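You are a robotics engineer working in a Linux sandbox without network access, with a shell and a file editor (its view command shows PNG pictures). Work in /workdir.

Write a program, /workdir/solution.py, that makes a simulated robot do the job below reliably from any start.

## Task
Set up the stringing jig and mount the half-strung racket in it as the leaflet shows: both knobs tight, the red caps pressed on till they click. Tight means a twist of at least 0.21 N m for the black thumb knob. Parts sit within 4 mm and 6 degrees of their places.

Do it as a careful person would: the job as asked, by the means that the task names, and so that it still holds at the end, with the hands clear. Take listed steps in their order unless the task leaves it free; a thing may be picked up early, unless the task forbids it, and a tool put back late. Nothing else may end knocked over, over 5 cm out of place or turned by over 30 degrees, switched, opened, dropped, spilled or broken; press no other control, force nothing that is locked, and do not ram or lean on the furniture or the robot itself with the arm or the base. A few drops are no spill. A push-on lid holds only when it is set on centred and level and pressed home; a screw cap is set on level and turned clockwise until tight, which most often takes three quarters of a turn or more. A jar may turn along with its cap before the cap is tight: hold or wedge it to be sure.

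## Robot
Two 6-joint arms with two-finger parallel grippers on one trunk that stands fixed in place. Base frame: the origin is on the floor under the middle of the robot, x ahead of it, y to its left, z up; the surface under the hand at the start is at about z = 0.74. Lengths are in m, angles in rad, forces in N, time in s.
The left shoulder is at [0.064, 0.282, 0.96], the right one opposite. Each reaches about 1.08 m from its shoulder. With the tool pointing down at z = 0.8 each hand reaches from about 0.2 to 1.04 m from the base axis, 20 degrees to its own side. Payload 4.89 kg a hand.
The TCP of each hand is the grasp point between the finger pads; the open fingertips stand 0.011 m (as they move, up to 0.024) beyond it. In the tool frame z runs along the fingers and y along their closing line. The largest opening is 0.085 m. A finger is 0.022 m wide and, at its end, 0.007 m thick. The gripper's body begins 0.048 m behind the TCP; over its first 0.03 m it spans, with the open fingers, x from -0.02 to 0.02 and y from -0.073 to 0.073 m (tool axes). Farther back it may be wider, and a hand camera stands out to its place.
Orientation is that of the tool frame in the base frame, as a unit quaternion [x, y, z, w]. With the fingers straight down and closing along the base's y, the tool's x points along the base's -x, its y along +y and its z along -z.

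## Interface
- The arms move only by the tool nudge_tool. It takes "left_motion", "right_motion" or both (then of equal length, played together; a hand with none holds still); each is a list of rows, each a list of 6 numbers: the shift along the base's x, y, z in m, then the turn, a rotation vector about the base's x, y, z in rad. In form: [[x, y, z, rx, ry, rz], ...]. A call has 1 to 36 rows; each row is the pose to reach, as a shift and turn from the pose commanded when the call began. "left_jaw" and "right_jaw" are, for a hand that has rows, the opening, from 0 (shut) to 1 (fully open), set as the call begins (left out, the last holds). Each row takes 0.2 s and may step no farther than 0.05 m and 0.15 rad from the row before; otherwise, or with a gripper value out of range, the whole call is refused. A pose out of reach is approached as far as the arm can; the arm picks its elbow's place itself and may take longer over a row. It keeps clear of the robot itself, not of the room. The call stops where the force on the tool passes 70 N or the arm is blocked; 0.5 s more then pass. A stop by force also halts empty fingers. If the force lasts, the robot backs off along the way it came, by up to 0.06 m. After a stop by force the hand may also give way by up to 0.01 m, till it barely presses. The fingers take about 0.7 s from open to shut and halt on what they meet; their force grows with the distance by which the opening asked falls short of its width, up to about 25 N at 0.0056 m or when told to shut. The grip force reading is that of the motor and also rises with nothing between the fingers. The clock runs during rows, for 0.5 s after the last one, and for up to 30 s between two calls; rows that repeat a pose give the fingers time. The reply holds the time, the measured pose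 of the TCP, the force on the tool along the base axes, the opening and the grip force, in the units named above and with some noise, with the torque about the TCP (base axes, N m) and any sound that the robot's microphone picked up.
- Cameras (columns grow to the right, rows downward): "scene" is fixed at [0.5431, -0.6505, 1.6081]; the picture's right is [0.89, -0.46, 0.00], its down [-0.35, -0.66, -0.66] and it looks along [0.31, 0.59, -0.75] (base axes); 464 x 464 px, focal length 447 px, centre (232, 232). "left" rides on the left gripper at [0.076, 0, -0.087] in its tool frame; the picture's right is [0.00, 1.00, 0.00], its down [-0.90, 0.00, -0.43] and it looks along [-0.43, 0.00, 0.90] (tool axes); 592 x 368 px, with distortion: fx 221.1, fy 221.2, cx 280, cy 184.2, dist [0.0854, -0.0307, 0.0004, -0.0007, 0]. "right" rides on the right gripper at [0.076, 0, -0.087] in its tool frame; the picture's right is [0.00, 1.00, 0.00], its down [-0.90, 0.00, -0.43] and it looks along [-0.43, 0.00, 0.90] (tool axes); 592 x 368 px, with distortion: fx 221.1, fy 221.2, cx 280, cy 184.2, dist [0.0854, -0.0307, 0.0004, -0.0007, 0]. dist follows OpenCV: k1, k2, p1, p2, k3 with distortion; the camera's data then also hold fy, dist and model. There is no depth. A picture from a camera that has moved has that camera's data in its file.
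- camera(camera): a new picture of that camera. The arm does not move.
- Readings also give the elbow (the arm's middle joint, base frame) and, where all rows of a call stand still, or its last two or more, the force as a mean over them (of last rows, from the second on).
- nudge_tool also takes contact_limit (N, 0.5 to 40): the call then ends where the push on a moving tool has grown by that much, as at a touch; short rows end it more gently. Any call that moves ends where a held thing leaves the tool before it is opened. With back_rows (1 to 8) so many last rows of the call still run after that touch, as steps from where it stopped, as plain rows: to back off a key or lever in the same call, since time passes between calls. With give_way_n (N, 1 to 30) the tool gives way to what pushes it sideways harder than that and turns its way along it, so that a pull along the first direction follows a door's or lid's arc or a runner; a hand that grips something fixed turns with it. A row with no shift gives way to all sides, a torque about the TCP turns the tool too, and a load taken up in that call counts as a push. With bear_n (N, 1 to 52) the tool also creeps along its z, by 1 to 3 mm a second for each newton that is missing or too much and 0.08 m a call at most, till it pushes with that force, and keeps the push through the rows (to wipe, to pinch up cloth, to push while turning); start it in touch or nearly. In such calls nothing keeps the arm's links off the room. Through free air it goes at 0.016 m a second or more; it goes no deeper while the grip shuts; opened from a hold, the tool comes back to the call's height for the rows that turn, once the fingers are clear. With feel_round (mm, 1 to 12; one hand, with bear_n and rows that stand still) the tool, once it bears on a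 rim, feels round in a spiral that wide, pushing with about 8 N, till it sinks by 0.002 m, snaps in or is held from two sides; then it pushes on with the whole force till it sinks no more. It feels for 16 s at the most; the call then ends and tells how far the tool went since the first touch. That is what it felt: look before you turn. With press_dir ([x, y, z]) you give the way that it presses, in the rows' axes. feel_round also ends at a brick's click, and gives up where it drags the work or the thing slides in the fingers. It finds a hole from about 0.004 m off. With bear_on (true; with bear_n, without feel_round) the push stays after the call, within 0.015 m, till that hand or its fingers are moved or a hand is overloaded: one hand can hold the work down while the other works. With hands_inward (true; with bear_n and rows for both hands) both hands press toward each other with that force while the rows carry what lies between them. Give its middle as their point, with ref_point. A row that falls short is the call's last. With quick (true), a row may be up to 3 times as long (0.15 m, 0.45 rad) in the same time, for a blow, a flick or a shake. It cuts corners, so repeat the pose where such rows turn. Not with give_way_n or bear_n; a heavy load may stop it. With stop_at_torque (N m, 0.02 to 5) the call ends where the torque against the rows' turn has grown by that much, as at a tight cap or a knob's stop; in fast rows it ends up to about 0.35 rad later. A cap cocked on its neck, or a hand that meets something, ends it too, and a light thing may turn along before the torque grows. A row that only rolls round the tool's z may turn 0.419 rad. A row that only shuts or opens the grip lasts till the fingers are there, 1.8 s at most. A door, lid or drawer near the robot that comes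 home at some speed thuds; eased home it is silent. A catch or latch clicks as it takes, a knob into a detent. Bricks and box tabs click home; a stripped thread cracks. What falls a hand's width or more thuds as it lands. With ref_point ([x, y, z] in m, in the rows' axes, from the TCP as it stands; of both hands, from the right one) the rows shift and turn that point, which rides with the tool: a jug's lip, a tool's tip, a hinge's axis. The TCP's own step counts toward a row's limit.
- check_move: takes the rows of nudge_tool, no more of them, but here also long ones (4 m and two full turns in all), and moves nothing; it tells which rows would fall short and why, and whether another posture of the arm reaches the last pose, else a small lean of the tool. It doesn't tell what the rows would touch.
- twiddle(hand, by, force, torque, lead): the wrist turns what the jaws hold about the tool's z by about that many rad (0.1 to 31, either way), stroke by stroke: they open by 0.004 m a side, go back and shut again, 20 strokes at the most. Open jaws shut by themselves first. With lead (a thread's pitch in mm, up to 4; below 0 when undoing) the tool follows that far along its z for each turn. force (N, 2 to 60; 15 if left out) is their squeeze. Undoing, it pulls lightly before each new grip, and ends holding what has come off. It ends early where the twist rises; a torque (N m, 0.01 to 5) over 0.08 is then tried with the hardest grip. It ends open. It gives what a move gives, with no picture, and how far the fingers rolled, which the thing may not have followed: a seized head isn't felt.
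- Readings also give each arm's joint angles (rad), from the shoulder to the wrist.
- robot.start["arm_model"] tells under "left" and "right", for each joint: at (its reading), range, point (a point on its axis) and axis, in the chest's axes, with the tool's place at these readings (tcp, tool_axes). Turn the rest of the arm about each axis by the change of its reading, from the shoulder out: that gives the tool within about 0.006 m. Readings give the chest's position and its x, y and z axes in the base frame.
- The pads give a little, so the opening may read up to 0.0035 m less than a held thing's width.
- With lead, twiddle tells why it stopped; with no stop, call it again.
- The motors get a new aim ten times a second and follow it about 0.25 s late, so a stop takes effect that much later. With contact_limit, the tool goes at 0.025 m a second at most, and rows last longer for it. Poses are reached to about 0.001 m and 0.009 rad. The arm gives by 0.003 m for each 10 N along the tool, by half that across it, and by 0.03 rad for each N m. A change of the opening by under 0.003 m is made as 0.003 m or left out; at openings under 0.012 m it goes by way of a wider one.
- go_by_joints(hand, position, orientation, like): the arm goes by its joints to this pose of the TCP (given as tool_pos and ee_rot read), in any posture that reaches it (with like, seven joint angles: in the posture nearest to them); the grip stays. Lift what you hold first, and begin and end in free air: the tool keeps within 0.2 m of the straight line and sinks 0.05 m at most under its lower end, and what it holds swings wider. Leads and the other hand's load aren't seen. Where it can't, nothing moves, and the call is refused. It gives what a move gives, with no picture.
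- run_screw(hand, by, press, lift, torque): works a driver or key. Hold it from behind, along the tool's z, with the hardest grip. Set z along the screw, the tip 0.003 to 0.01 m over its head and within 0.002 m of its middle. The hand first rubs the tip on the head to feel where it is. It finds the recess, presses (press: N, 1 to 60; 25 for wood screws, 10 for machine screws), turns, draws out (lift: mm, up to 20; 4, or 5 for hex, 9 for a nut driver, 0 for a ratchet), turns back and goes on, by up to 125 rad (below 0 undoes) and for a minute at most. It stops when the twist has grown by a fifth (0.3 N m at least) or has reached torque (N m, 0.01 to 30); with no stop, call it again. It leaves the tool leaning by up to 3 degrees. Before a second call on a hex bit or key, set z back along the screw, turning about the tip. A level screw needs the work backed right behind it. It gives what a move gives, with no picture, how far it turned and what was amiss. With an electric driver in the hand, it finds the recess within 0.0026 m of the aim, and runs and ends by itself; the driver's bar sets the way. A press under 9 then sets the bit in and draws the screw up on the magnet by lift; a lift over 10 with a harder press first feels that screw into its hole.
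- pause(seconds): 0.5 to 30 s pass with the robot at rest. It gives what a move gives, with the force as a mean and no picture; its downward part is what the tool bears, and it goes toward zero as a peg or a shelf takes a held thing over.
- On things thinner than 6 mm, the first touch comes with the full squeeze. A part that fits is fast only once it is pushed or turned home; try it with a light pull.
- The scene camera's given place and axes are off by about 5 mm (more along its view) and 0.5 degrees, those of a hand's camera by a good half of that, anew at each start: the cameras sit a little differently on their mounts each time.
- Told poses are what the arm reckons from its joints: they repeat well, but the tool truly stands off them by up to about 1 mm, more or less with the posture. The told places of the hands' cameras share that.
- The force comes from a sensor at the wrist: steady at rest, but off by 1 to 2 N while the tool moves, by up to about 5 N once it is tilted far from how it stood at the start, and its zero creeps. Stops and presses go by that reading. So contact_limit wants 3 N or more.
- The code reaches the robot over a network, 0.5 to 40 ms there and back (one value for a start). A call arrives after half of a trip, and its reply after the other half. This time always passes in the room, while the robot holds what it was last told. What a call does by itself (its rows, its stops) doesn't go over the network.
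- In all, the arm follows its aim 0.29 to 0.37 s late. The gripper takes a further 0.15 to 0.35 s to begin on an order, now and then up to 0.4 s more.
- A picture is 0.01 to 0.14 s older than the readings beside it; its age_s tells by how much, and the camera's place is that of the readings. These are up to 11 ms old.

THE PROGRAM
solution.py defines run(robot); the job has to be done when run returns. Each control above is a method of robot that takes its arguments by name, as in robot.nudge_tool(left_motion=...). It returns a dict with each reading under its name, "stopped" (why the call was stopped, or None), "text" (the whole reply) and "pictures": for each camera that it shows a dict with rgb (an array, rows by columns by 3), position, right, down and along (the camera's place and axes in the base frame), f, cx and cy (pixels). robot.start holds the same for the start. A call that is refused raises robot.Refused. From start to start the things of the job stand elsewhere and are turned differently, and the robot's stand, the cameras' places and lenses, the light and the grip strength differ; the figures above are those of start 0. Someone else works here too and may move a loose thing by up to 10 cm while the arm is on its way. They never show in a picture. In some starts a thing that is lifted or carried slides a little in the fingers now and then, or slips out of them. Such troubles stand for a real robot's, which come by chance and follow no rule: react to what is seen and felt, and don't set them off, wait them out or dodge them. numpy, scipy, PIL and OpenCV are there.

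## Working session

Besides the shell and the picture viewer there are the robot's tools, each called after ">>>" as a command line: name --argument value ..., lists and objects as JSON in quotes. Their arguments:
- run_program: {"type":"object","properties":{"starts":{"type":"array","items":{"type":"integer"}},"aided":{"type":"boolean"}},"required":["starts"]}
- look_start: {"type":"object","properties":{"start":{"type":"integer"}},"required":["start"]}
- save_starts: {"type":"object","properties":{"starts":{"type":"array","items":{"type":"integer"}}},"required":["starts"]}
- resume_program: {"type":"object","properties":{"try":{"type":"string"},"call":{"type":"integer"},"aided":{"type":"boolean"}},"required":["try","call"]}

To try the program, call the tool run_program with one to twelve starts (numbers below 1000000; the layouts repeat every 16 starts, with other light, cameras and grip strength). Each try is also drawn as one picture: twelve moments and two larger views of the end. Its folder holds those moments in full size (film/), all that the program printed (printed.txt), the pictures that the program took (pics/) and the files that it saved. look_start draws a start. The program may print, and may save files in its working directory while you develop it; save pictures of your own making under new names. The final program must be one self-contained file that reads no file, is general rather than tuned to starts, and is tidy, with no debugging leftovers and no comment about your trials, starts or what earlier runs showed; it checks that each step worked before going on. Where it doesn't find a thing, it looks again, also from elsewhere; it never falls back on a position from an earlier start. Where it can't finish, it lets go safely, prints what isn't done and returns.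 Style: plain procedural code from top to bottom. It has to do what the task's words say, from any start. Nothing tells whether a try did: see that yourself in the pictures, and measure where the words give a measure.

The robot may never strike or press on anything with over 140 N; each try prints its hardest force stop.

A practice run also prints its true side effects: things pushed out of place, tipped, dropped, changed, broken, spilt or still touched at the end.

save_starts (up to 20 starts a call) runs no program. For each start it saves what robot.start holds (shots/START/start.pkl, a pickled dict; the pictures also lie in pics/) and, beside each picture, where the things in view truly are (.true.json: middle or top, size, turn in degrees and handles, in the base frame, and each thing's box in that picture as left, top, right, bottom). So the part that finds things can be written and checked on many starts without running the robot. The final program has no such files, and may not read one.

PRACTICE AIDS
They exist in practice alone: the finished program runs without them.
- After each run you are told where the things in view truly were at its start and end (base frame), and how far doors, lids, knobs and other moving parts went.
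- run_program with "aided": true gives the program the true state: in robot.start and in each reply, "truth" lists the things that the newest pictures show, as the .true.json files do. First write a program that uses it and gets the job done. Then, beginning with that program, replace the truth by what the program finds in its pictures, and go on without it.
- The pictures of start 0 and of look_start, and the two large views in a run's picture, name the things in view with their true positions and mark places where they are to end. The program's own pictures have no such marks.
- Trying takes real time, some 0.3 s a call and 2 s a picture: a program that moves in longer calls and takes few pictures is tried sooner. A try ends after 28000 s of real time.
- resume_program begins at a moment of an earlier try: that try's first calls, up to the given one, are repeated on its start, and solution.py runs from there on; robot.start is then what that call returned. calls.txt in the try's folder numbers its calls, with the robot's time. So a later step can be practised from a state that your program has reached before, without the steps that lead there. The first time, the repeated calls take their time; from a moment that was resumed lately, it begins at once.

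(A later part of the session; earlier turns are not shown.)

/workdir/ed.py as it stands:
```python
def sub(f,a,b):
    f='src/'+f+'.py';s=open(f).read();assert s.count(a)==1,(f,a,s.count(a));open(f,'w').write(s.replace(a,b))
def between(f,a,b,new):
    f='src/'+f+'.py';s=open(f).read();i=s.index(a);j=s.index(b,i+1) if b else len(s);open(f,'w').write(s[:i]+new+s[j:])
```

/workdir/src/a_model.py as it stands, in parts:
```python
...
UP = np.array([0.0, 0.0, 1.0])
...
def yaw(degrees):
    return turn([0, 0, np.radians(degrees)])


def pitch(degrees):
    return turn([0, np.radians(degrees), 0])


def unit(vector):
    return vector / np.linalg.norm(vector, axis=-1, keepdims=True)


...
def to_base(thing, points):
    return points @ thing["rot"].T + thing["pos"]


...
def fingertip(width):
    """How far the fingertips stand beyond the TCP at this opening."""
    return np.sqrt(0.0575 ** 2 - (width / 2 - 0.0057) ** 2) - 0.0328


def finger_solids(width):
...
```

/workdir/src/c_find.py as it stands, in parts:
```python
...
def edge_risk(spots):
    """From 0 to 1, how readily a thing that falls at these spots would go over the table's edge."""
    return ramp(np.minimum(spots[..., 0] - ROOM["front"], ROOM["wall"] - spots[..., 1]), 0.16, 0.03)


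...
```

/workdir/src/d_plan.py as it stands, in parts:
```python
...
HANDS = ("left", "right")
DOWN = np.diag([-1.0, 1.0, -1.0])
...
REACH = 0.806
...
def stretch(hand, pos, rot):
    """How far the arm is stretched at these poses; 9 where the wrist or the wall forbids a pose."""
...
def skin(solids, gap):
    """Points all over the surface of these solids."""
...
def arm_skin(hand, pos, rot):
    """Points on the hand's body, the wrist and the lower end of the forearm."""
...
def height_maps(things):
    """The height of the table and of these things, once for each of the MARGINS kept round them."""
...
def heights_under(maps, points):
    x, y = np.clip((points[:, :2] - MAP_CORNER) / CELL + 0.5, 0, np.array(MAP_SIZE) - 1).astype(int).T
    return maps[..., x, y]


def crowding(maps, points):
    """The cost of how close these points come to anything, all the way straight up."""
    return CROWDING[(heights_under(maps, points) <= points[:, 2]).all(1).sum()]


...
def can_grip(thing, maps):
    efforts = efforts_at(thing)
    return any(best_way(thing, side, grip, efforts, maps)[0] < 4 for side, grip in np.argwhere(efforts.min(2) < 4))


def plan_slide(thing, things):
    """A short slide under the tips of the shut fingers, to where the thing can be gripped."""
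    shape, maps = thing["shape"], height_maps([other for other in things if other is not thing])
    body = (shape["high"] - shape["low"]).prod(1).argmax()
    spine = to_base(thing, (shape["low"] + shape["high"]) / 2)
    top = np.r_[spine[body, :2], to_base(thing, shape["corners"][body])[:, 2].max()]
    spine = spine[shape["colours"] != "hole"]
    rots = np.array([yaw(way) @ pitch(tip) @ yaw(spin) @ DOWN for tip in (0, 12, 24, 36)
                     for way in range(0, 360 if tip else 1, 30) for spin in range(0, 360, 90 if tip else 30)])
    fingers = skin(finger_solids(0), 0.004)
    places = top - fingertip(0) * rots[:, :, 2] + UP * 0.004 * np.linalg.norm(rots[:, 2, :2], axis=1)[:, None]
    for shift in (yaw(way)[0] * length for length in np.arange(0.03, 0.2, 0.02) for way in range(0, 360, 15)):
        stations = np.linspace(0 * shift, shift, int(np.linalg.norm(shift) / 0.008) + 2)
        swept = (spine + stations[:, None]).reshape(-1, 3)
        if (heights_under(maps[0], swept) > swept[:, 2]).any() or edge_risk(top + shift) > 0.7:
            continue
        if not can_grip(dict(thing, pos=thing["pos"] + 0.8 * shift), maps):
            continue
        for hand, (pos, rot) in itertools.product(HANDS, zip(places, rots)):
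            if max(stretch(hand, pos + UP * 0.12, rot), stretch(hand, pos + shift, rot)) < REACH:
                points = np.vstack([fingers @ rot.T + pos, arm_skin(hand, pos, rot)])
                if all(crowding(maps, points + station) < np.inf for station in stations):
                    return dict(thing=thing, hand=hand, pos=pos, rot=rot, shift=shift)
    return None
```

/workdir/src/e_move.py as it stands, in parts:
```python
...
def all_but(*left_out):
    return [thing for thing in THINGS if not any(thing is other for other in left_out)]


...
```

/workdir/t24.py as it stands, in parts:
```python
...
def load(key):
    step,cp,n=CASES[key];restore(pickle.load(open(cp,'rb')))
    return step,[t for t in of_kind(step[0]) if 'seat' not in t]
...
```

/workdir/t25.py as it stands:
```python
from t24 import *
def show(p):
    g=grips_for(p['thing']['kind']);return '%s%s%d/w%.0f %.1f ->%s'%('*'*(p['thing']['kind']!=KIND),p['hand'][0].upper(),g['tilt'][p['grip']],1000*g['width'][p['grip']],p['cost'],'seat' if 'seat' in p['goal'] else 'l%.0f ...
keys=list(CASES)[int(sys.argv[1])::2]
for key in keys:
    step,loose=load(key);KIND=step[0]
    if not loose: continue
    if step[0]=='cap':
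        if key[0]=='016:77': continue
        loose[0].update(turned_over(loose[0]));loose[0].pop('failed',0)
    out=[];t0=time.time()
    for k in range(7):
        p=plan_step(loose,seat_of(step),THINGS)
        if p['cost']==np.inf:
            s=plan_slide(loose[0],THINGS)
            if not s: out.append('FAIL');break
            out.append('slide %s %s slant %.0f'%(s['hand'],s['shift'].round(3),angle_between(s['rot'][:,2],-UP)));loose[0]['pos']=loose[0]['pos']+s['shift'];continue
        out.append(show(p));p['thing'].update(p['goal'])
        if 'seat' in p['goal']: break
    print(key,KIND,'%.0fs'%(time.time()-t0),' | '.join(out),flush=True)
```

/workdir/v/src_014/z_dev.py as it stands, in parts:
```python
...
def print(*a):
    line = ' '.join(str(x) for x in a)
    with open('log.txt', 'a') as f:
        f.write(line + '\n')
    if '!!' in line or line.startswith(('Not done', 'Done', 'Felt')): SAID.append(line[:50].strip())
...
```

```bash
cd /workdir && python - <<'E'
from ed import *
between('d_plan','def plan_slide','','''def plan_slide(thing, things):
    """A short slide under the tips of the shut fingers, to where the thing can be gripped."""
    shape, maps = thing["shape"], height_maps([other for other in things if other is not thing])
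    centres, body = to_base(thing, (shape["low"] + shape["high"]) / 2), (shape["high"] - shape["low"]).prod(1).argmax()
    top = np.r_[centres[body, :2], to_base(thing, shape["corners"][body])[:, 2].max()]
    rots = np.array([yaw(way) @ pitch(tip) @ yaw(spin - way) @ DOWN for tip in (0, 12, 24, 36)
                     for way in range(0, 360 if tip else 1, 30) for spin in range(0, 360, 30)])
    places = top - fingertip(0) * rots[:, :, 2] + UP * 0.004 * np.linalg.norm(rots[:, 2, :2], axis=1)[:, None]
    axis, fingers = unit(thing["rot"][:, 2] * [1, 1, 0] + 1e-6), skin(finger_solids(0), 0.004)
    shifts = [length * yaw(way) @ axis for length in np.arange(0.03, 0.22, 0.02) for way in range(0, 360, 15)]
    for shift in sorted(shifts, key=lambda shift: np.linalg.norm(shift) + 0.4 * shift[0]):
        stations = np.linspace(0 * shift, shift, int(np.linalg.norm(shift) / 0.008) + 2)
        swept = (centres[shape["colours"] != "hole"] + stations[:, None]).reshape(-1, 3)
        if (heights_under(maps[0], swept) > swept[:, 2] + 0.002).any() or edge_risk(top + shift) > 0.7:
            continue
        if not all(can_grip(dict(thing, pos=thing["pos"] + share * shift), maps) for share in (1, 0.85)):
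            continue
        for hand in HANDS:
            spans = np.maximum(stretch(hand, places + 0.1 * UP, rots), stretch(hand, places + shift, rots))
            for pos, rot in zip(places[spans < REACH], rots[spans < REACH]):
                points = np.vstack([fingers @ rot.T + pos, arm_skin(hand, pos, rot)])
                if all(crowding(maps, points + station) < np.inf for station in stations):
                    return dict(thing=thing, hand=hand, pos=pos, rot=rot, shift=shift)
    return None
''')
E
sed -i "s/^keys=.*/keys=[k for k in CASES if CASES[k][0][0] in ('clamp','awl','side post')][int(sys.argv[1])::2]/" t25.py
(timeout 550 python t25.py 0 > v/d1.txt 2>&1 & timeout 550 python t25.py 1 > v/d2.txt 2>&1; wait; cat v/d1.txt v/d2.txt)
```

```text
('016:65', 8) clamp 7s FAIL
('016:72', 8) clamp 9s slide left [-0.029  0.009  0.   ] slant 12 | L132/w30 10.3 ->l97@0.74,-0.28,0.748 | R55/w30 4.3 ->l0@0.77,-0.27,0.748 | R8/w30 0.4 ->seat
('016:77', 18) awl 8s FAIL
('016:67', 18) awl 17s slide left [-0.148  0.022  0.   ] slant 0 | L-55/w15 2.9 ->seat
('016:77', 5) side post 5s FAIL
```

```bash
cd /workdir && cat > t10.py <<'E'
from t24 import *
for key in [('016:65',8),('016:77',18),('016:77',5)]:
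    step,loose=load(key);thing=loose[0]
    shape, maps = thing["shape"], height_maps(all_but(thing))
    centres, body = to_base(thing, (shape["low"] + shape["high"]) / 2), (shape["high"] - shape["low"]).prod(1).argmax()
    top = np.r_[centres[body, :2], to_base(thing, shape["corners"][body])[:, 2].max()]
    rots = np.array([yaw(way) @ pitch(tip) @ yaw(spin - way) @ DOWN for tip in (0, 12, 24, 36) for way in range(0, 360 if tip else 1, 30) for spin in range(0, 360, 30)])
    places = top - fingertip(0) * rots[:, :, 2] + UP * 0.004 * np.linalg.norm(rots[:, 2, :2], axis=1)[:, None]
    axis, fingers = unit(thing["rot"][:, 2] * [1, 1, 0] + 1e-6), skin(finger_solids(0), 0.004)
    print(key,top,centres)
    for hand in HANDS:
        ok=stretch(hand, places + 0.1 * UP, rots)<REACH;best=[]
        for pos,rot in zip(places[ok],rots[ok]):
            F=fingers@rot.T+pos;A=arm_skin(hand,pos,rot)
            best.append((round(1000*max((heights_under(maps[0],F)-F[:,2]).max(),(heights_under(maps[0],A)-A[:,2]).max())),round(1000*(heights_under(maps[0],F)-F[:,2]).max())))
        print(hand,ok.sum(),sorted(best)[:5])
    for way in range(0,360,15):
        row=''
        for length in np.arange(0.03, 0.22, 0.02):
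            shift=length*yaw(way)@axis
            stations = np.linspace(0 * shift, shift, int(np.linalg.norm(shift) / 0.008) + 2)
            swept = (centres[shape["colours"] != "hole"] + stations[:, None]).reshape(-1, 3)
            row+='.' if (heights_under(maps[0], swept) > swept[:, 2] + 0.002).any() else 'G' if can_grip(dict(thing,pos=thing['pos']+shift),maps) else 'o'
        if row.strip('.'): print(way,(yaw(way)@axis).round(2),row)
E
python t10.py
```

```text
('016:65', 8) [0.9125 0.0191 0.7906] [[0.9125 0.0191 0.7732]
 [0.9047 0.0316 0.7706]
 [0.8937 0.0491 0.767 ]
 [0.8864 0.0608 0.7646]]
left 130 [(-33, -33), (-33, -33), (-33, -33), (-33, -33), (-32, -32)]
right 93 [(-32, -32), (-32, -32), (-32, -32), (-32, -32), (-32, -32)]
0 [-0.53  0.85  0.  ] ooo.......
15 [-0.73  0.68  0.  ] o.........
30 [-0.88  0.47  0.  ] o.........
45 [-0.97  0.22  0.  ] o.........
60 [-1.   -0.04  0.  ] o.........
75 [-0.96 -0.29  0.  ] o.........
90 [-0.85 -0.53  0.  ] oooooo....
105 [-0.68 -0.73  0.  ] ooooooGoGG
120 [-0.47 -0.88  0.  ] ooo.......
135 [-0.22 -0.97  0.  ] oooo......
150 [ 0.04 -1.    0.  ] oooooooooo
165 [ 0.29 -0.96  0.  ] oooooooooo
180 [ 0.53 -0.85  0.  ] oo........
195 [ 0.73 -0.68  0.  ] oo........
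210 [ 0.88 -0.47  0.  ] oooooooo..
225 [ 0.97 -0.22  0.  ] ooooooo...
240 [1.   0.04 0.  ] ooooooo...
255 [0.96 0.29 0.  ] ooooooo...
270 [0.85 0.53 0.  ] oo........
285 [0.68 0.73 0.  ] oo........
300 [0.47 0.88 0.  ] ooo.......
315 [0.22 0.97 0.  ] oooo......
330 [-0.04  1.    0.  ] ooooooooGo
345 [-0.29  0.96  0.  ] oo........
('016:77', 18) [0.9752 0.37   0.7544] [[0.926  0.3714 0.7472]
 [0.9517 0.3707 0.7472]
 [0.9752 0.37   0.7472]
 [0.9985 0.3694 0.7472]]
left 166 [(-9, -9), (-9, -9), (-9, -9), (-8, -9), (-8, -8)]
right 0 []
135 [-0.69  0.73  0.  ] o.........
150 [-0.85  0.52  0.  ] o.........
165 [-0.96  0.29  0.  ] o.........
180 [-1.    0.03  0.  ] ooooooGGGG
195 [-0.97 -0.23  0.  ] oooo......
210 [-0.88 -0.48  0.  ] o.........
225 [-0.73 -0.69  0.  ] o.........
('016:77', 5) [1.003  0.0709 0.7674] [[1.003  0.0709 0.7537]
 [1.0035 0.108  0.7537]
 [1.0037 0.12   0.7537]
 [1.0026 0.0434 0.7537]]
left 48 [(1, 1), (1, 1), (1, 1), (1, 1), (2, 2)]
right 0 []
0 [0.01 1.   0.  ] oooooooooo
15 [-0.24  0.97  0.  ] ooooo.....
30 [-0.49  0.87  0.  ] oo........
45 [-0.7   0.72  0.  ] o.........
60 [-0.86  0.51  0.  ] o.........
75 [-0.96  0.27  0.  ] o.........
90 [-1.    0.01  0.  ] o.........
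105 [-0.97 -0.24  0.  ] o.........
120 [-0.87 -0.49  0.  ] o.........
135 [-0.72 -0.7   0.  ] o.........
150 [-0.51 -0.86  0.  ] oo........
165 [-0.27 -0.96  0.  ] ooooo.....
180 [-0.01 -1.    0.  ] oooooooooo
```

```bash
cd /workdir && ls && wc -l src/*.py && cat build.py && cat lg.sh && cat ed.py
```

```text
build.py
col0.py
crop.py
ed.py
g1.py
geo0.py
lg.sh
lib0.py
m1.py
m2.py
m3.py
meas0.py
mont.py
off.py
pics
pm.py
runs
shots
solution.py
src
start0
t1.py
t10.py
t11.py
t12.py
t13.py
t14.py
t15.py
t16.py
t17.py
t18.py
t19.py
t2.py
t20.py
t21.py
t22.py
t23.py
t24.py
t25.py
t3.py
t4.py
t5.py
t6.py
t7.py
t8.py
t9.py
v
   233 src/a_model.py
   311 src/b_vision.py
   305 src/c_find.py
   330 src/d_plan.py
   200 src/e_move.py
   453 src/f_job.py
    72 src/vis0.py
   140 src/z_dev.py
    39 src/z_drop.py
  2083 total
import sys,pickle,zlib,base64
# usage: build.py final | build.py dev [until] [checkpoint.pkl]
s=''.join(open('src/%s.py'%n).read() for n in('a_model','b_vision','c_find','d_plan','e_move','f_job'))
if sys.argv[1]=='dev':
    until=int(sys.argv[2]) if len(sys.argv)>2 else 99
    res=None
    if len(sys.argv)>3:
        d=pickle.load(open(sys.argv[3],'rb'));d=d.get('state',d);print('resume at call',d['calls'])
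        res=base64.b64encode(zlib.compress(pickle.dumps(d))).decode()
    s+=open('src/z_dev.py').read()+'\nUNTIL=%d\nRESUME=%r\n'%(until,res)
open('solution.py','w').write(s);compile(s,'solution.py','exec');print(len(s.splitlines()),'lines')
#!/bin/bash
# lg.sh run:start from to  -> compact log between steps
d=$(ls -d runs/${1%%:*}_start${1##*:})
awk -v a="$2" -v b="$3" '/^STEP /{on=($2>=a&&$2<=b)} on' $d/log.txt | grep -v "^       miss" | sed -e 's/nudge //' -e "s/'contact_limit'/lim/" -e "s/'\(left\|right\)_jaw'/jaw/" -e 's/stopped in row [0-9]* ([a-z]* hand)//' -e 's/  */ /g' -e 's/0\.\([0-9]\{3,4\}\)/.\1/g' -e 's/ T\[[^]]*\]//' | cut -c1-${4:-170}
def sub(f,a,b):
    f='src/'+f+'.py';s=open(f).read();assert s.count(a)==1,(f,a,s.count(a));open(f,'w').write(s.replace(a,b))
def between(f,a,b,new):
    f='src/'+f+'.py';s=open(f).read();i=s.index(a);j=s.index(b,i+1) if b else len(s);open(f,'w').write(s[:i]+new+s[j:])
```

```bash
cd /workdir && cat src/a_model.py
```

```text
"""Set up the stringing jig and mount the racket in it, in the order of the leaflet.

Every thing is a dict with a kind, a position (the middle of its foot) and a rotation. Things are
found by fitting the edges of their shapes to the pictures of the hand cameras. Each grip is
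planned against these shapes, and each step is checked by touch and by a new picture.
"""
import functools
import itertools

import cv2
import numpy as np
from scipy import ndimage
from scipy.spatial.transform import Rotation

# ---------------------------------------------------------------- shapes

TABLE = 0.74
BOARD = 0.008
PLATE = 0.016
STRINGS = 0.076
WIDEST = 0.085
UP = np.array([0.0, 0.0, 1.0])
LEVEL = np.eye(3)


def turn(vector):
    return Rotation.from_rotvec(vector).as_matrix()


def yaw(degrees):
    return turn([0, 0, np.radians(degrees)])


def pitch(degrees):
    return turn([0, np.radians(degrees), 0])


def unit(vector):
    return vector / np.linalg.norm(vector, axis=-1, keepdims=True)


def angle_between(a, b):
    return np.degrees(np.arccos(np.clip(unit(a) @ unit(b), -1, 1)))


def cylinder(colour, radius, z0, z1, x=0.0, y=0.0):
    return True, colour, (x - radius, y - radius, z0), (x + radius, y + radius, z1)


def block(colour, xs, ys, zs):
    return False, colour, (min(xs), min(ys), min(zs)), (max(xs), max(ys), max(zs))


def hole(radius, z, x=0.0, y=0.0):
    return cylinder("hole", radius, z - 0.0003, z + 0.0003, x, y)


def spaced(a, b, gap):
    """Points about gap apart between a and b, and the vectors from one to the next."""
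    a, b = np.array(a, float), np.array(b, float)
    count = max(1, round(np.linalg.norm(b - a) / gap))
    return a + np.outer((np.arange(count) + 0.5) / count, b - a), np.tile((b - a) / count, (count, 1))


def ring(middle, radius, gap):
    count = max(8, round(2 * np.pi * radius / gap))
    angles = np.arange(count) * 2 * np.pi / count
    spokes = radius * np.column_stack([np.cos(angles), np.sin(angles), 0 * angles])
    return middle + spokes, np.cross(UP, spokes) * 2 * np.pi / count


def make_shape(solids, gap=0.0025):
    """Upright cylinders and blocks, with their edges and with the corners of each."""
    lines, corners = [], []
    for is_round, colour, low, high in solids:
        if is_round:
            ends = [np.array([(low[0] + high[0]) / 2, (low[1] + high[1]) / 2, z]) for z in (low[2], high[2])]
            rims = [ring(end, (high[0] - low[0]) / 2, gap) for end in ends]
            lines += rims
            corners.append(np.vstack([rim[0] for rim in rims]))
        else:
            points = np.array([(x, y, z) for x, _, _ in (low, high) for _, y, _ in (low, high)
                               for _, _, z in (low, high)])
            lines += [spaced(points[i], points[i + k], gap) for i in range(8) for k in (1, 2, 4) if not i & k]
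            corners.append(points)
    low, high = (np.array([solid[k] for solid in solids]) for k in (2, 3))
    return dict(round=np.array([solid[0] for solid in solids]), colours=np.array([solid[1] for solid in solids]),
                low=low, high=high, corners=corners, gap=gap, middle=(low.min(0) + high.max(0)) / 2,
                radius=np.linalg.norm(high.max(0) - low.min(0)) / 2,
                points=np.vstack([line[0] for line in lines]), steps=np.vstack([line[1] for line in lines]))


RODS = [(0.0, -0.111), (0.0, 0.111)]
SIDE_PINS = [(0.0921, 0.075), (0.0921, -0.0713), (-0.0921, 0.075), (-0.0921, -0.0713)]
BRACKETS = [(-0.022, 0.035), (0.022, -0.035)]
REST_PIN = (0.0, -0.285)
SPOOL_PIN = (-0.062, 0.172)
AWL_HOLDER = (0.062, 0.172)


def jig_solids():
    solids = [block("floor", (-0.1115, 0.1115), (-0.149, 0.2085), (0, PLATE)),
              block("floor", (-0.0177, 0.0177), (-0.3024, -0.149), (0, PLATE)),
              block("any", (-0.107, -0.0886), (-0.05, 0.05), (PLATE - 0.001, PLATE + 0.0001)),
              cylinder("any", 0.0036, PLATE, 0.048, *SPOOL_PIN),
              cylinder("any", 0.0078, PLATE, 0.066, *AWL_HOLDER), hole(0.0025, 0.066, *AWL_HOLDER)]
    solids += [cylinder("any", 0.0027, PLATE, 0.105, *rod) for rod in RODS]
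    solids += [cylinder("any", 0.0036, PLATE, 0.036, *pin) for pin in SIDE_PINS + [REST_PIN]]
    for x, y in BRACKETS:
        for end in (-1, 1):
            solids.append(block("any", (x - 0.0165, x + 0.0165), (y + end * 0.0225, y + end * 0.0255), (PLATE, 0.022)))
            solids += [block("any", (x + side * 0.0135, x + side * 0.0165), (y + end * 0.0082, y + end * 0.0225),
                             (PLATE, 0.022)) for side in (-1, 1)]
    return solids


def racket_shape():
    """The racket has its z along the shaft, from the middle of the head, and its x across the strings."""
    angles = np.linspace(0, 2 * np.pi, 160, endpoint=False)
    power = np.where(np.sin(angles) > 0, 2.35, 2.1)
    spokes = (abs(np.cos(angles)) ** power + abs(np.sin(angles)) ** power) ** (-1 / power)
    frame = spokes[:, None] * np.column_stack([0 * angles, 0.0965 * np.cos(angles), 0.124 * np.sin(angles)])
    shape = make_shape([cylinder("orange", 0.0133, -0.5413, -0.375), cylinder("orange", 0.0068, -0.375, -0.3318),
                        cylinder("any", 0.0035, -0.3318, -0.127),
                        block("floor", (-0.0005, 0.0005), (-0.031, 0.031), (-0.12, 0.12))]
                       + [block("any", *zip(point - [0.004, 0.003, 0.003], point + [0.004, 0.003, 0.003]))
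                          for point in frame[::2]])
    bands = [ring(UP * z, 0.0133, 0.002) for z in (-0.5413, -0.5108, -0.4682)] + [ring(UP * -0.3318, 0.0068, 0.002)]
    points, steps = (np.vstack(column) for column in zip(*bands))
    return dict(shape, points=points, steps=steps, frame=frame, gap=0.004)


SHAPES = {
    "jig": make_shape(jig_solids(), 0.004),
    "racket": racket_shape(),
    "end post": make_shape([cylinder("metal", 0.0198, 0, 0.008), cylinder("metal", 0.0128, 0.008, 0.045),
                            cylinder("metal", 0.0198, 0.045, 0.055), cylinder("metal", 0.0053, 0.055, 0.065),
                            hole(0.0033, 0), hole(0.0033, 0.065)]),
    "side post": make_shape([cylinder("blue", 0.0137, 0, 0.055), cylinder("metal", 0.0049, 0.055, 0.0742),
                             cylinder("metal", 0.0024, 0.0742, 0.079), hole(0.0045, 0)]),
    "shaft rest": make_shape([cylinder("green", 0.0118, 0, 0.05), cylinder("black", 0.0148, 0.05, 0.056),
                              hole(0.0045, 0)]),
    "clamp": make_shape([block("brass", (-0.0128, 0.0128), (-0.0218, 0.0218), (0, 0.012)),
                         cylinder("brass", 0.0048, 0.012, 0.03),
                         block("brass", (-0.0068, 0.0068), (-0.0148, 0.0148), (0.03, 0.054)),
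                         block("any", (-0.002, 0.002), (-0.0138, 0.0138), (0.054, 0.058))]),
    "disc": make_shape([cylinder("white", 0.0209, 0, 0.0083), cylinder("white", 0.0102, 0.0083, 0.0115),
                        hole(0.003, 0), hole(0.003, 0.0115)]),
    "knob": make_shape([cylinder("brass", 0.0085, 0.001, 0.0072), cylinder("black", 0.0156, 0.0072, 0.024),
                        hole(0.003, 0.001)]),
    "cap": make_shape([cylinder("red", 0.0148, 0, 0.0174), hole(0.005, 0)]),
    "awl": make_shape([cylinder("any", 0.0011, 0, 0.046), cylinder("yellow", 0.0042, 0.046, 0.0515),
                       cylinder("yellow", 0.0072, 0.0515, 0.093), cylinder("yellow", 0.0047, 0.093, 0.098)]),
    "awl stand": make_shape([cylinder("any", 0.0108, 0, 0.0495)]),
    "leaflet": make_shape([block("any", (0, 0.001), (-0.21, 0.21), (0, 0.297))], 0.006),
    "spool": make_shape([cylinder("purple", 0.0237, 0, 0.0256), hole(0.0045, 0), hole(0.0044, 0.0256)]),
}

# For each kind of loose part: how many there are, the colour to look for, and the score of a fit beyond doubt.
PARTS = {"cap": (4, "red", 0.58), "spool": (1, "purple", 0.52), "side post": (4, "blue", 0.42),
         "shaft rest": (1, "green", 0.48), "clamp": (2, "brass", 0.42), "awl": (1, "yellow", 0.42),
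         "disc": (2, "white", 0.45), "knob": (2, "black", 0.5), "end post": (2, "metal", 0.48)}


def make_thing(kind, pos, rot=LEVEL, shape=None):
    return dict(kind=kind, shape=shape or SHAPES[kind], pos=np.array(pos, float), rot=rot)


def to_base(thing, points):
    return points @ thing["rot"].T + thing["pos"]


def to_own(thing, points):
    return (points - thing["pos"]) @ thing["rot"]


def middle_of(thing):
    return to_base(thing, thing["shape"]["middle"])


def lowest(thing):
    return to_base(thing, np.vstack(thing["shape"]["corners"]))[:, 2].min()


def highest(thing):
    return to_base(thing, np.vstack(thing["shape"]["corners"]))[:, 2].max()


def lean(thing):
    return angle_between(thing["rot"][:, 2], UP)


def first_hits(shape, eye, rays, shrink=0.0):
    """For rays from the eye: where each first meets the shape (in ray lengths), and which solid that is."""
    low, high = (shape["low"] + shrink - eye).T[..., None], (shape["high"] - shrink - eye).T[..., None]
    rays = np.where(abs(rays) < 1e-9, 1e-9, rays).T.copy()[:, None]
    a, b = low / rays, high / rays
    enter, leave = np.minimum(a, b).max(0), np.maximum(a, b).min(0)
    (x, y, _), (radius, _, _) = (low + high)[:, shape["round"]] / 2, (high - low)[:, shape["round"]] / 2
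    square = rays[0] ** 2 + rays[1] ** 2
    along = (rays[0] * x + rays[1] * y) / square
    half = np.sqrt(np.maximum(along ** 2 - (x * x + y * y - radius ** 2) / square, 0))
    enter[shape["round"]] = np.maximum(enter[shape["round"]], along - half)
    leave[shape["round"]] = np.minimum(leave[shape["round"]], along + half)
    enter[(leave <= enter) | (enter <= 0)] = np.inf
    return enter.min(0), enter.argmin(0)


def distances(shape, points):
    """Distance of each point from the shape, below zero inside it."""
    over = abs(points[:, None] - (shape["low"] + shape["high"]) / 2)
    over[:, shape["round"], 0] = np.hypot(over[:, shape["round"], 0], over[:, shape["round"], 1])
    over[:, shape["round"], 1] = -1
    over -= (shape["high"] - shape["low"]) / 2
    return (np.linalg.norm(np.maximum(over, 0), axis=2) + np.minimum(over.max(2), 0)).min(1)


def fingertip(width):
    """How far the fingertips stand beyond the TCP at this opening."""
    return np.sqrt(0.0575 ** 2 - (width / 2 - 0.0057) ** 2) - 0.0328


def finger_solids(width):
    tip, inner = fingertip(width), width / 2
    links = [(0.011, inner, inner + 0.0075, tip - 0.0375, tip),
             (0.011, inner + 0.007, inner + 0.0145, tip - 0.045, tip - 0.016),
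             (0.0195, inner + 0.002, inner + 0.033, tip - 0.062, tip - 0.036),
             (0.02, 0, min(0.073, inner + 0.052), -0.095, -0.048)]
    return [block("any", (-x, x), (side * y0, side * y1), (z0, z1)) for x, y0, y1, z0, z1 in links for side in (-1, 1)]


HAND_BODY = [cylinder("any", 0.043, -0.3, -0.07), block("any", (0.04, 0.1), (-0.02, 0.02), (-0.125, -0.075)),
             block("any", (-0.065, -0.03), (-0.025, 0.025), (-0.14, -0.075))]
```

```bash
cd /workdir && cat src/b_vision.py
```

```text
# ---------------------------------------------------------------- pictures

# Hue range (degrees, of log red/green against log blue/green) and range of saturation.
HUES = {"blue": (88, 150, 0.2, 9), "purple": (45, 85, 0.3, 9), "red": (-28, 15, 0.5, 9),
        "green": (-168, -98, 0.15, 9), "brass": (-92, -63, 0.45, 9), "yellow": (-88, -66, 0.9, 9),
        "orange": (-66, -35, 0.9, 9), "wood": (-65, -35, 0.2, 0.85)}
GREYS = ("metal", "white", "black")

# How each hand camera really sits on its mount: a shift and a turn, in the camera's axes.
MOUNT = {"left": np.zeros(6), "right": np.zeros(6)}
# The tint that each hand camera gives to the bare table.
CAST = {"left": np.zeros(2), "right": np.zeros(2)}


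def ramp(values, start, end):
    return np.clip((values - start) / (end - start), 0, 1)


def make_shot(hand, picture, tool_pos, tool_rot, width):
    """A picture without lens distortion, and the mask of what the fingers leave free."""
    lens = np.array([[picture["f"], 0, picture["cx"]], [0, picture.get("fy", picture["f"]), picture["cy"]], [0, 0, 1]])
    size = picture["rgb"].shape[1::-1]
    maps = cv2.initUndistortRectifyMap(lens, np.array(picture.get("dist", [0] * 5), float), None, lens, size,
                                       cv2.CV_32FC1)
    image = cv2.remap(picture["rgb"].astype(np.float32), *maps, cv2.INTER_CUBIC, borderMode=cv2.BORDER_REPLICATE)
    axes = Rotation.from_matrix(np.column_stack([picture[key] for key in ("right", "down", "along")])).as_matrix()
    shot = dict(hand=hand, lens=lens, pos=np.array(picture["position"]), axes=axes,
                image=cv2.GaussianBlur(np.maximum(image, 0), (0, 0), 0.5))
    free = (maps[0] > 2) & (maps[0] < size[0] - 3) & (maps[1] > 2) & (maps[1] < size[1] - 3)
    fingers = make_thing("fingers", tool_pos, tool_rot, make_shape(finger_solids(width), 1))
    free &= ~ndimage.binary_dilation(covered(shot, [fingers]), iterations=3)
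    free[[0, -1]] = free[:, [0, -1]] = False
    shot["free"] = free
    return shot


def viewpoint(shot):
    mount = MOUNT[shot["hand"]]
    return shot["pos"] + shot["axes"] @ mount[:3], shot["axes"] @ turn(mount[3:])


def to_rays(shot, points):
    eye, axes = viewpoint(shot)
    return (points - eye) @ axes @ shot["lens"].T


def project(shot, points):
    rays = to_rays(shot, points)
    return np.clip(rays[..., :2] / np.maximum(rays[..., 2:], 0.001), -5000, 5000)


def sample(image, pixels):
    flat = pixels.astype(np.float32).reshape(len(pixels), -1, 2)
    values = cv2.remap(image.astype(np.float32, copy=False), flat[..., 0], flat[..., 1], cv2.INTER_LINEAR)
    return values.reshape(pixels.shape[:-1] + image.shape[2:])


def pixel_index(shot, pixels):
    rows, columns = shot["free"].shape
    return (np.clip(pixels[..., 1] + 0.5, 0, rows - 1).astype(np.int32) * columns
            + np.clip(pixels[..., 0] + 0.5, 0, columns - 1).astype(np.int32))


def in_view(shot, points):
    return shot["free"].ravel()[pixel_index(shot, project(shot, points))]


def shows(shot, point):
    return in_view(shot, point) and np.linalg.norm(shot["pos"] - point) < 0.42


def covered(shot, things):
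    """Mask of the pixels that these things take up, but for the floors on which a part may lie."""
    mask = np.zeros(shot["image"].shape[:2], np.uint8)
    for thing in things:
        for corners in itertools.compress(thing["shape"]["corners"], thing["shape"]["colours"] != "floor"):
            pixels = project(shot, to_base(thing, corners))
            cv2.fillConvexPoly(mask, cv2.convexHull(np.round(pixels).astype(np.int32)), 1)
    return mask > 0


def tint_map(shot):
    logs = np.log(cv2.GaussianBlur(shot["image"], (0, 0), 0.6) + 6)
    return logs[..., [0, 2]] - logs[..., [1]] - CAST[shot["hand"]], logs.mean(2)


def colour_map(shot, name):
    """How well each pixel suits the named colour, from 0 to 1."""
    if "colours" not in shot:
        tint, light = tint_map(shot)
        hue, strength = np.degrees(np.arctan2(tint[..., 1], tint[..., 0])), np.linalg.norm(tint, axis=2)
        maps = {key: ramp(hue, first - 3, first + 3) * ramp(hue, last + 3, last - 3)
                * ramp(strength, 0.7 * least, 1.2 * least) * (strength < most)
                for key, (first, last, least, most) in HUES.items()}
        maps["hole"] = ramp(cv2.medianBlur(light, 3) - cv2.dilate(light, np.ones((13, 13))), -0.1, -0.4)
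        around = ndimage.median_filter(np.where(shot["free"], light, np.median(light[shot["free"]]))[::8, ::8], 13)
        light -= cv2.resize(around, light.shape[::-1])
        maps["black"] = ramp(strength, 0.4, 0.25) * ramp(light, -0.1, -0.3)
        maps["white"] = ramp(strength, 0.3, 0.2) * ramp(light, -0.05, 0.12)
        maps["metal"] = ramp(strength, 0.65, 0.45) * (1 - maps["blue"]) * (1 - maps["green"])
        shot["colours"] = {key: (255 * value).astype(np.uint8) for key, value in maps.items()}
    return shot["colours"][name] / np.float32(255)


def edge_maps(shot):
    """How strong an edge each pixel is, from 0 to 1, for eight directions of its normal."""
    if "edges" not in shot:
        image = cv2.GaussianBlur(shot["image"], (0, 0), 0.6)
        down, right = np.gradient(image, axis=(0, 1))
        slopes = np.array([np.linalg.norm(right * np.cos(a) + down * np.sin(a), axis=2)
                           for a in np.arange(8) * np.pi / 8], np.float32)
        slopes = (slopes - np.roll(slopes, 4, axis=0)) / (image.mean(2) + 40)
        shot["edges"] = (255 * np.sqrt(ramp(slopes, 0.012, 0.1))).astype(np.uint8)
    return shot["edges"] / np.float32(255)


def outline(thing, eye):
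    """Points on the edges of a thing that can be seen from the eye, and the steps along these edges."""
    shape, eye = thing["shape"], to_own(thing, eye)
    lines = [(shape["points"], shape["steps"])]
    for low, high in zip(shape["low"][shape["round"]], shape["high"][shape["round"]]):
        (x, y, _), radius = (low + high) / 2, (high[0] - low[0]) / 2
        away = np.hypot(eye[0] - x, eye[1] - y)
        if away > radius and high[2] - low[2] > 0.002:
            for angle in np.arctan2(eye[1] - y, eye[0] - x) + np.arccos(radius / away) * np.array([-1, 1]):
                flank = (x + radius * np.cos(angle), y + radius * np.sin(angle))
                lines.append(spaced((*flank, low[2]), (*flank, high[2]), shape["gap"]))
    points, steps = np.vstack([line[0] for line in lines]), np.vstack([line[1] for line in lines])
    seen = first_hits(shape, eye, points - eye, 0.0002)[0] > 1
    points, steps = points[seen], steps[seen]
    if "frame" in shape:
        along = (np.roll(shape["frame"], -1, 0) - np.roll(shape["frame"], 1, 0)) / 2
        side = unit(np.cross(along, shape["frame"] - eye)) * [0.005, 0.003, 0.003]
        points = np.vstack([points, shape["frame"] + side, shape["frame"] - side])
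        steps = np.vstack([steps, along, along])
    return to_base(thing, points), steps @ thing["rot"].T


def patches(thing, eye):
    """Points all over the thing as the eye sees it and round about it, with the colour of each ("" off it)."""
    shape, eye = thing["shape"], to_own(thing, eye)
    across = np.linalg.svd([shape["middle"] - eye])[2][1:]
    ticks = np.linspace(-1, 1, 25) * (shape["radius"] + 0.004)
    rays = shape["middle"] - eye + np.stack(np.meshgrid(ticks, ticks), -1).reshape(-1, 2) @ across
    depth, solid = first_hits(shape, eye, rays)
    on = np.isfinite(depth)
    beside = ndimage.binary_dilation(on.reshape(25, 25), iterations=2).ravel()
    points = eye + rays * np.where(on, depth - 0.005, 1)[:, None]
    return to_base(thing, points[beside]), np.where(on, shape["colours"][solid], "")[beside]


def unhidden(shot, points, others):
    """Which points are in the picture with neither the fingers nor other things before them."""
    eye = viewpoint(shot)[0]
    seen = in_view(shot, points)
    rays = unit(points - eye)
    for other in others:
        close = seen & (np.linalg.norm(np.cross(rays, middle_of(other) - eye), axis=1) < other["shape"]["radius"])
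        if close.any():
            seen[close] = first_hits(other["shape"], to_own(other, eye), (points[close] - eye) @ other["rot"],
                                     0.0002)[0] > 0.99
    return seen


def match_edges(thing, shot, others, reach):
    """Pair the thing's edges with the picture's. Gives the points, how each moves its edge (pixels per
    metre), how far the picture's edge lies off (pixels), how clear that is, and the length it stands for."""
    eye, axes = viewpoint(shot)
    points, steps = outline(thing, eye)
    seen = unhidden(shot, points, others)
    points, steps = points[seen], steps[seen]
    if not len(points):
        return points, points, np.zeros(0), np.zeros(0), np.zeros(0)
    pixels = project(shot, points)
    along = project(shot, points + steps / 2) - project(shot, points - steps / 2) + 1e-9
    length, along = np.linalg.norm(along, axis=1), unit(along)
    normal = along[:, ::-1] * [-1, 1]
    ticks = np.arange(-reach - 1, reach + 1.01, 0.5)
    strips = sample(shot["image"], pixels[:, None, None] + ticks[:, None, None] * normal[:, None, None]
                    + np.array([[-1], [0], [1]]) * along[:, None, None])
    profile = strips.mean(2)
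    slope = np.linalg.norm(profile[:, 2:] - profile[:, :-2], axis=2)
    skew = np.linalg.norm(strips[:, 1:-1, 2] - strips[:, 1:-1, 0], axis=2) / 2
    clear = np.maximum((slope - skew) / (profile[:, 1:-1].mean(2) + 40), 0)[:, 1:-1]
    clear *= (slope[:, 1:-1] >= slope[:, :-2]) & (slope[:, 1:-1] > slope[:, 2:])
    rows, best = np.arange(len(points)), np.argmax(np.sqrt(clear) * np.exp(-0.8 * (ticks[2:-2] / reach) ** 2), 1)
    before, peak, after = (slope[rows, best + k] for k in range(3))
    offset = ticks[best + 2] + np.clip(0.25 * (before - after) / np.minimum(before - 2 * peak + after, -1e-6), -1, 1)
    pull = np.column_stack([normal, -(normal * pixels).sum(1)]) @ shot["lens"] @ axes.T / to_rays(shot, points)[:, 2:]
    return points, pull, offset, ramp(clear[rows, best], 0.01, 0.07), np.minimum(length, 4) / 4


def robust_step(jacobian, offset, weight, stiffness, drift, scale):
    """One least-squares step that gives little heed to edges far off; a spring holds the unknowns back."""
    step = np.zeros(len(drift))
    for _ in range(6):
        heed = weight / (1 + ((offset - jacobian @ step) / scale) ** 2) ** 2
        step = np.linalg.solve(jacobian.T @ (jacobian * heed[:, None]) + stiffness,
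                               jacobian.T @ (heed * offset) - stiffness @ drift)
    return step


def fit(thing, shots, others, play, axes=LEVEL, reaches=(4, 3, 2, 1.5, 1.5), pivot=None):
    """The thing, moved onto its edges in the pictures. play is how far it may be off: three shifts (m)
    and three turns about the pivot (degrees), along the axes."""
    thing = dict(thing)
    pivot = thing["shape"]["middle"] if pivot is None else to_own(thing, pivot)
    frame = np.kron(np.eye(2), axes)
    stiffness = frame @ np.diag(np.maximum(np.r_[play[:3], np.radians(play[3:])], 1e-6) ** -2) @ frame.T
    drift = np.zeros(6)
    for reach in reaches if shots else ():
        centre = to_base(thing, pivot)
        matches = [match_edges(thing, shot, others, reach) for shot in shots]
        points, pull, offset, clear, length = (np.concatenate(column) for column in zip(*matches))
        jacobian = np.hstack([pull, np.cross(points - centre, pull)])
        step = robust_step(jacobian, offset, clear ** 2 * length, stiffness, drift, reach / 3)
        drift += step
        thing["rot"] = turn(step[3:]) @ thing["rot"]
        thing["pos"] = centre + step[:3] - thing["rot"] @ pivot
    return thing


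def edge_likeness(thing, shots, others):
    """How well the pictures bear out the thing's edges (0 to 1), and how many whole views that rests on."""
    hits, total, views = 0.0, 1e-6, 0.0
    for shot in shots:
        _, _, offset, clear, length = match_edges(thing, shot, others, 2)
        hits += (clear * length * np.exp(-(offset / 1.1) ** 2)).sum()
        total += length.sum()
        views += len(offset) / max(1, len(outline(thing, viewpoint(shot)[0])[0]))
    return hits / total, views


def likeness(thing, shots, others):
    """From 0 to 1, how well the pictures bear out the thing at its pose: its edges and a loose part's colours."""
    score, views = edge_likeness(thing, shots, others)
    if thing["kind"] not in PARTS:
        return score
    on, off = [], []
    for shot in shots:
        points, colours = patches(thing, viewpoint(shot)[0])
        seen = unhidden(shot, points, others)
        index, colours = pixel_index(shot, project(shot, points[seen])), colours[seen]
        for name in set(colours) - {"any", "hole"}:
            (on if name else off).extend(colour_map(shot, name or PARTS[thing["kind"]][1]).ravel()[index[colours == name]])
    spill = 0 if thing["kind"] == "end post" else np.mean(off or [0])
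    heed = 0.7 if PARTS[thing["kind"]][1] in GREYS else 0.45
    return score * np.mean(on or [0]) ** heed * (1 - 0.5 * spill) * min(1, 0.4 + 0.4 * views)


def scan(guesses, shifts, shots, known, blur):
    """Try each guess at each shift. Gives them at their best shifts, the best first. Known things are left out."""
    kind = guesses[0]["kind"]
    scores, views = np.zeros((len(guesses), len(shifts))), np.ones((len(guesses), 1))
    for shot in shots:
        eye = viewpoint(shot)[0]
        free = shot["free"] & ~ndimage.binary_erosion(covered(shot, known))
        edges = [(cv2.dilate(layer, np.ones((blur, blur))) - 0.3) * free for layer in edge_maps(shot)]
        tints = {name: (colour_map(shot, name) - 0.5) * free
                 for name in set(guesses[0]["shape"]["colours"]) - {"any"} if kind in PARTS}
        moves = to_rays(shot, eye + shifts).T.astype(np.float32, order="C")[:, None]

        def total(layer, rays, weights):
            if not len(rays):
                return 0
            x, y, z = rays.T.astype(np.float32)[..., None] + moves
            z = np.maximum(z, 0.001)
            return weights.astype(np.float32) @ cv2.remap(layer, x / z, y / z, cv2.INTER_NEAREST)

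        for guess, score, count in zip(guesses, scores, views):
            if kind in PARTS and not shows(shot, middle_of(guess)):
                continue
            count += 1
            points, steps = outline(guess, eye)
            along, rays = project(shot, points + steps) - project(shot, points), to_rays(shot, points)
            normal = np.round(np.arctan2(along[:, 0], -along[:, 1]) * 8 / np.pi) % 8
            length = np.clip(np.linalg.norm(along, axis=1), 0.01, 4)
            for k in range(8):
                score += total(edges[k], rays[normal == k], length[normal == k] / length.sum())
            if tints:
                points, colours = patches(guess, eye)
                rays, off = to_rays(shot, points), colours == ""
                weights = np.where(off, -0.3 / off.sum(), 0.6 / (~off).sum())
                for name, layer in tints.items():
                    chosen = (colours == name) | off & (name == PARTS[kind][1] != "metal")
                    score += total(layer, rays[chosen], weights[chosen])
    order = np.argsort(-(scores / views).max(1))
    return [dict(guesses[k], pos=guesses[k]["pos"] + shifts[scores[k].argmax()]) for k in order]


def shift_grid(reach_x, reach_y, step, heights=(0.0,)):
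    xs, ys = (np.arange(-round(reach / step), round(reach / step) + 1) * step for reach in (reach_x, reach_y))
    return np.stack(np.meshgrid(xs, ys, heights), -1).reshape(-1, 3)


GRID = np.stack(np.meshgrid(np.arange(0.54, 1.16, 0.004), np.arange(-0.7, 0.84, 0.004), indexing="ij"), -1)


def top_view(shots, layers, height, known=()):
    """The mean of one layer per picture, laid out on GRID at this height, and how many pictures see each cell."""
    points = np.dstack([GRID, np.full(GRID.shape[:2], height)])
    total, count = np.zeros(GRID.shape[:2]), np.zeros(GRID.shape[:2])
    for shot, layer in zip(shots, layers):
        pixels, eye = project(shot, points), viewpoint(shot)[0]
        steep = ramp(-unit(points - eye)[..., 2], 0.45, 0.7)
        seen = sample(shot["free"] & ~covered(shot, known), pixels) * steep
        total += sample(layer, pixels) * seen
        count += seen
    return total / np.maximum(count, 0.5), count
```

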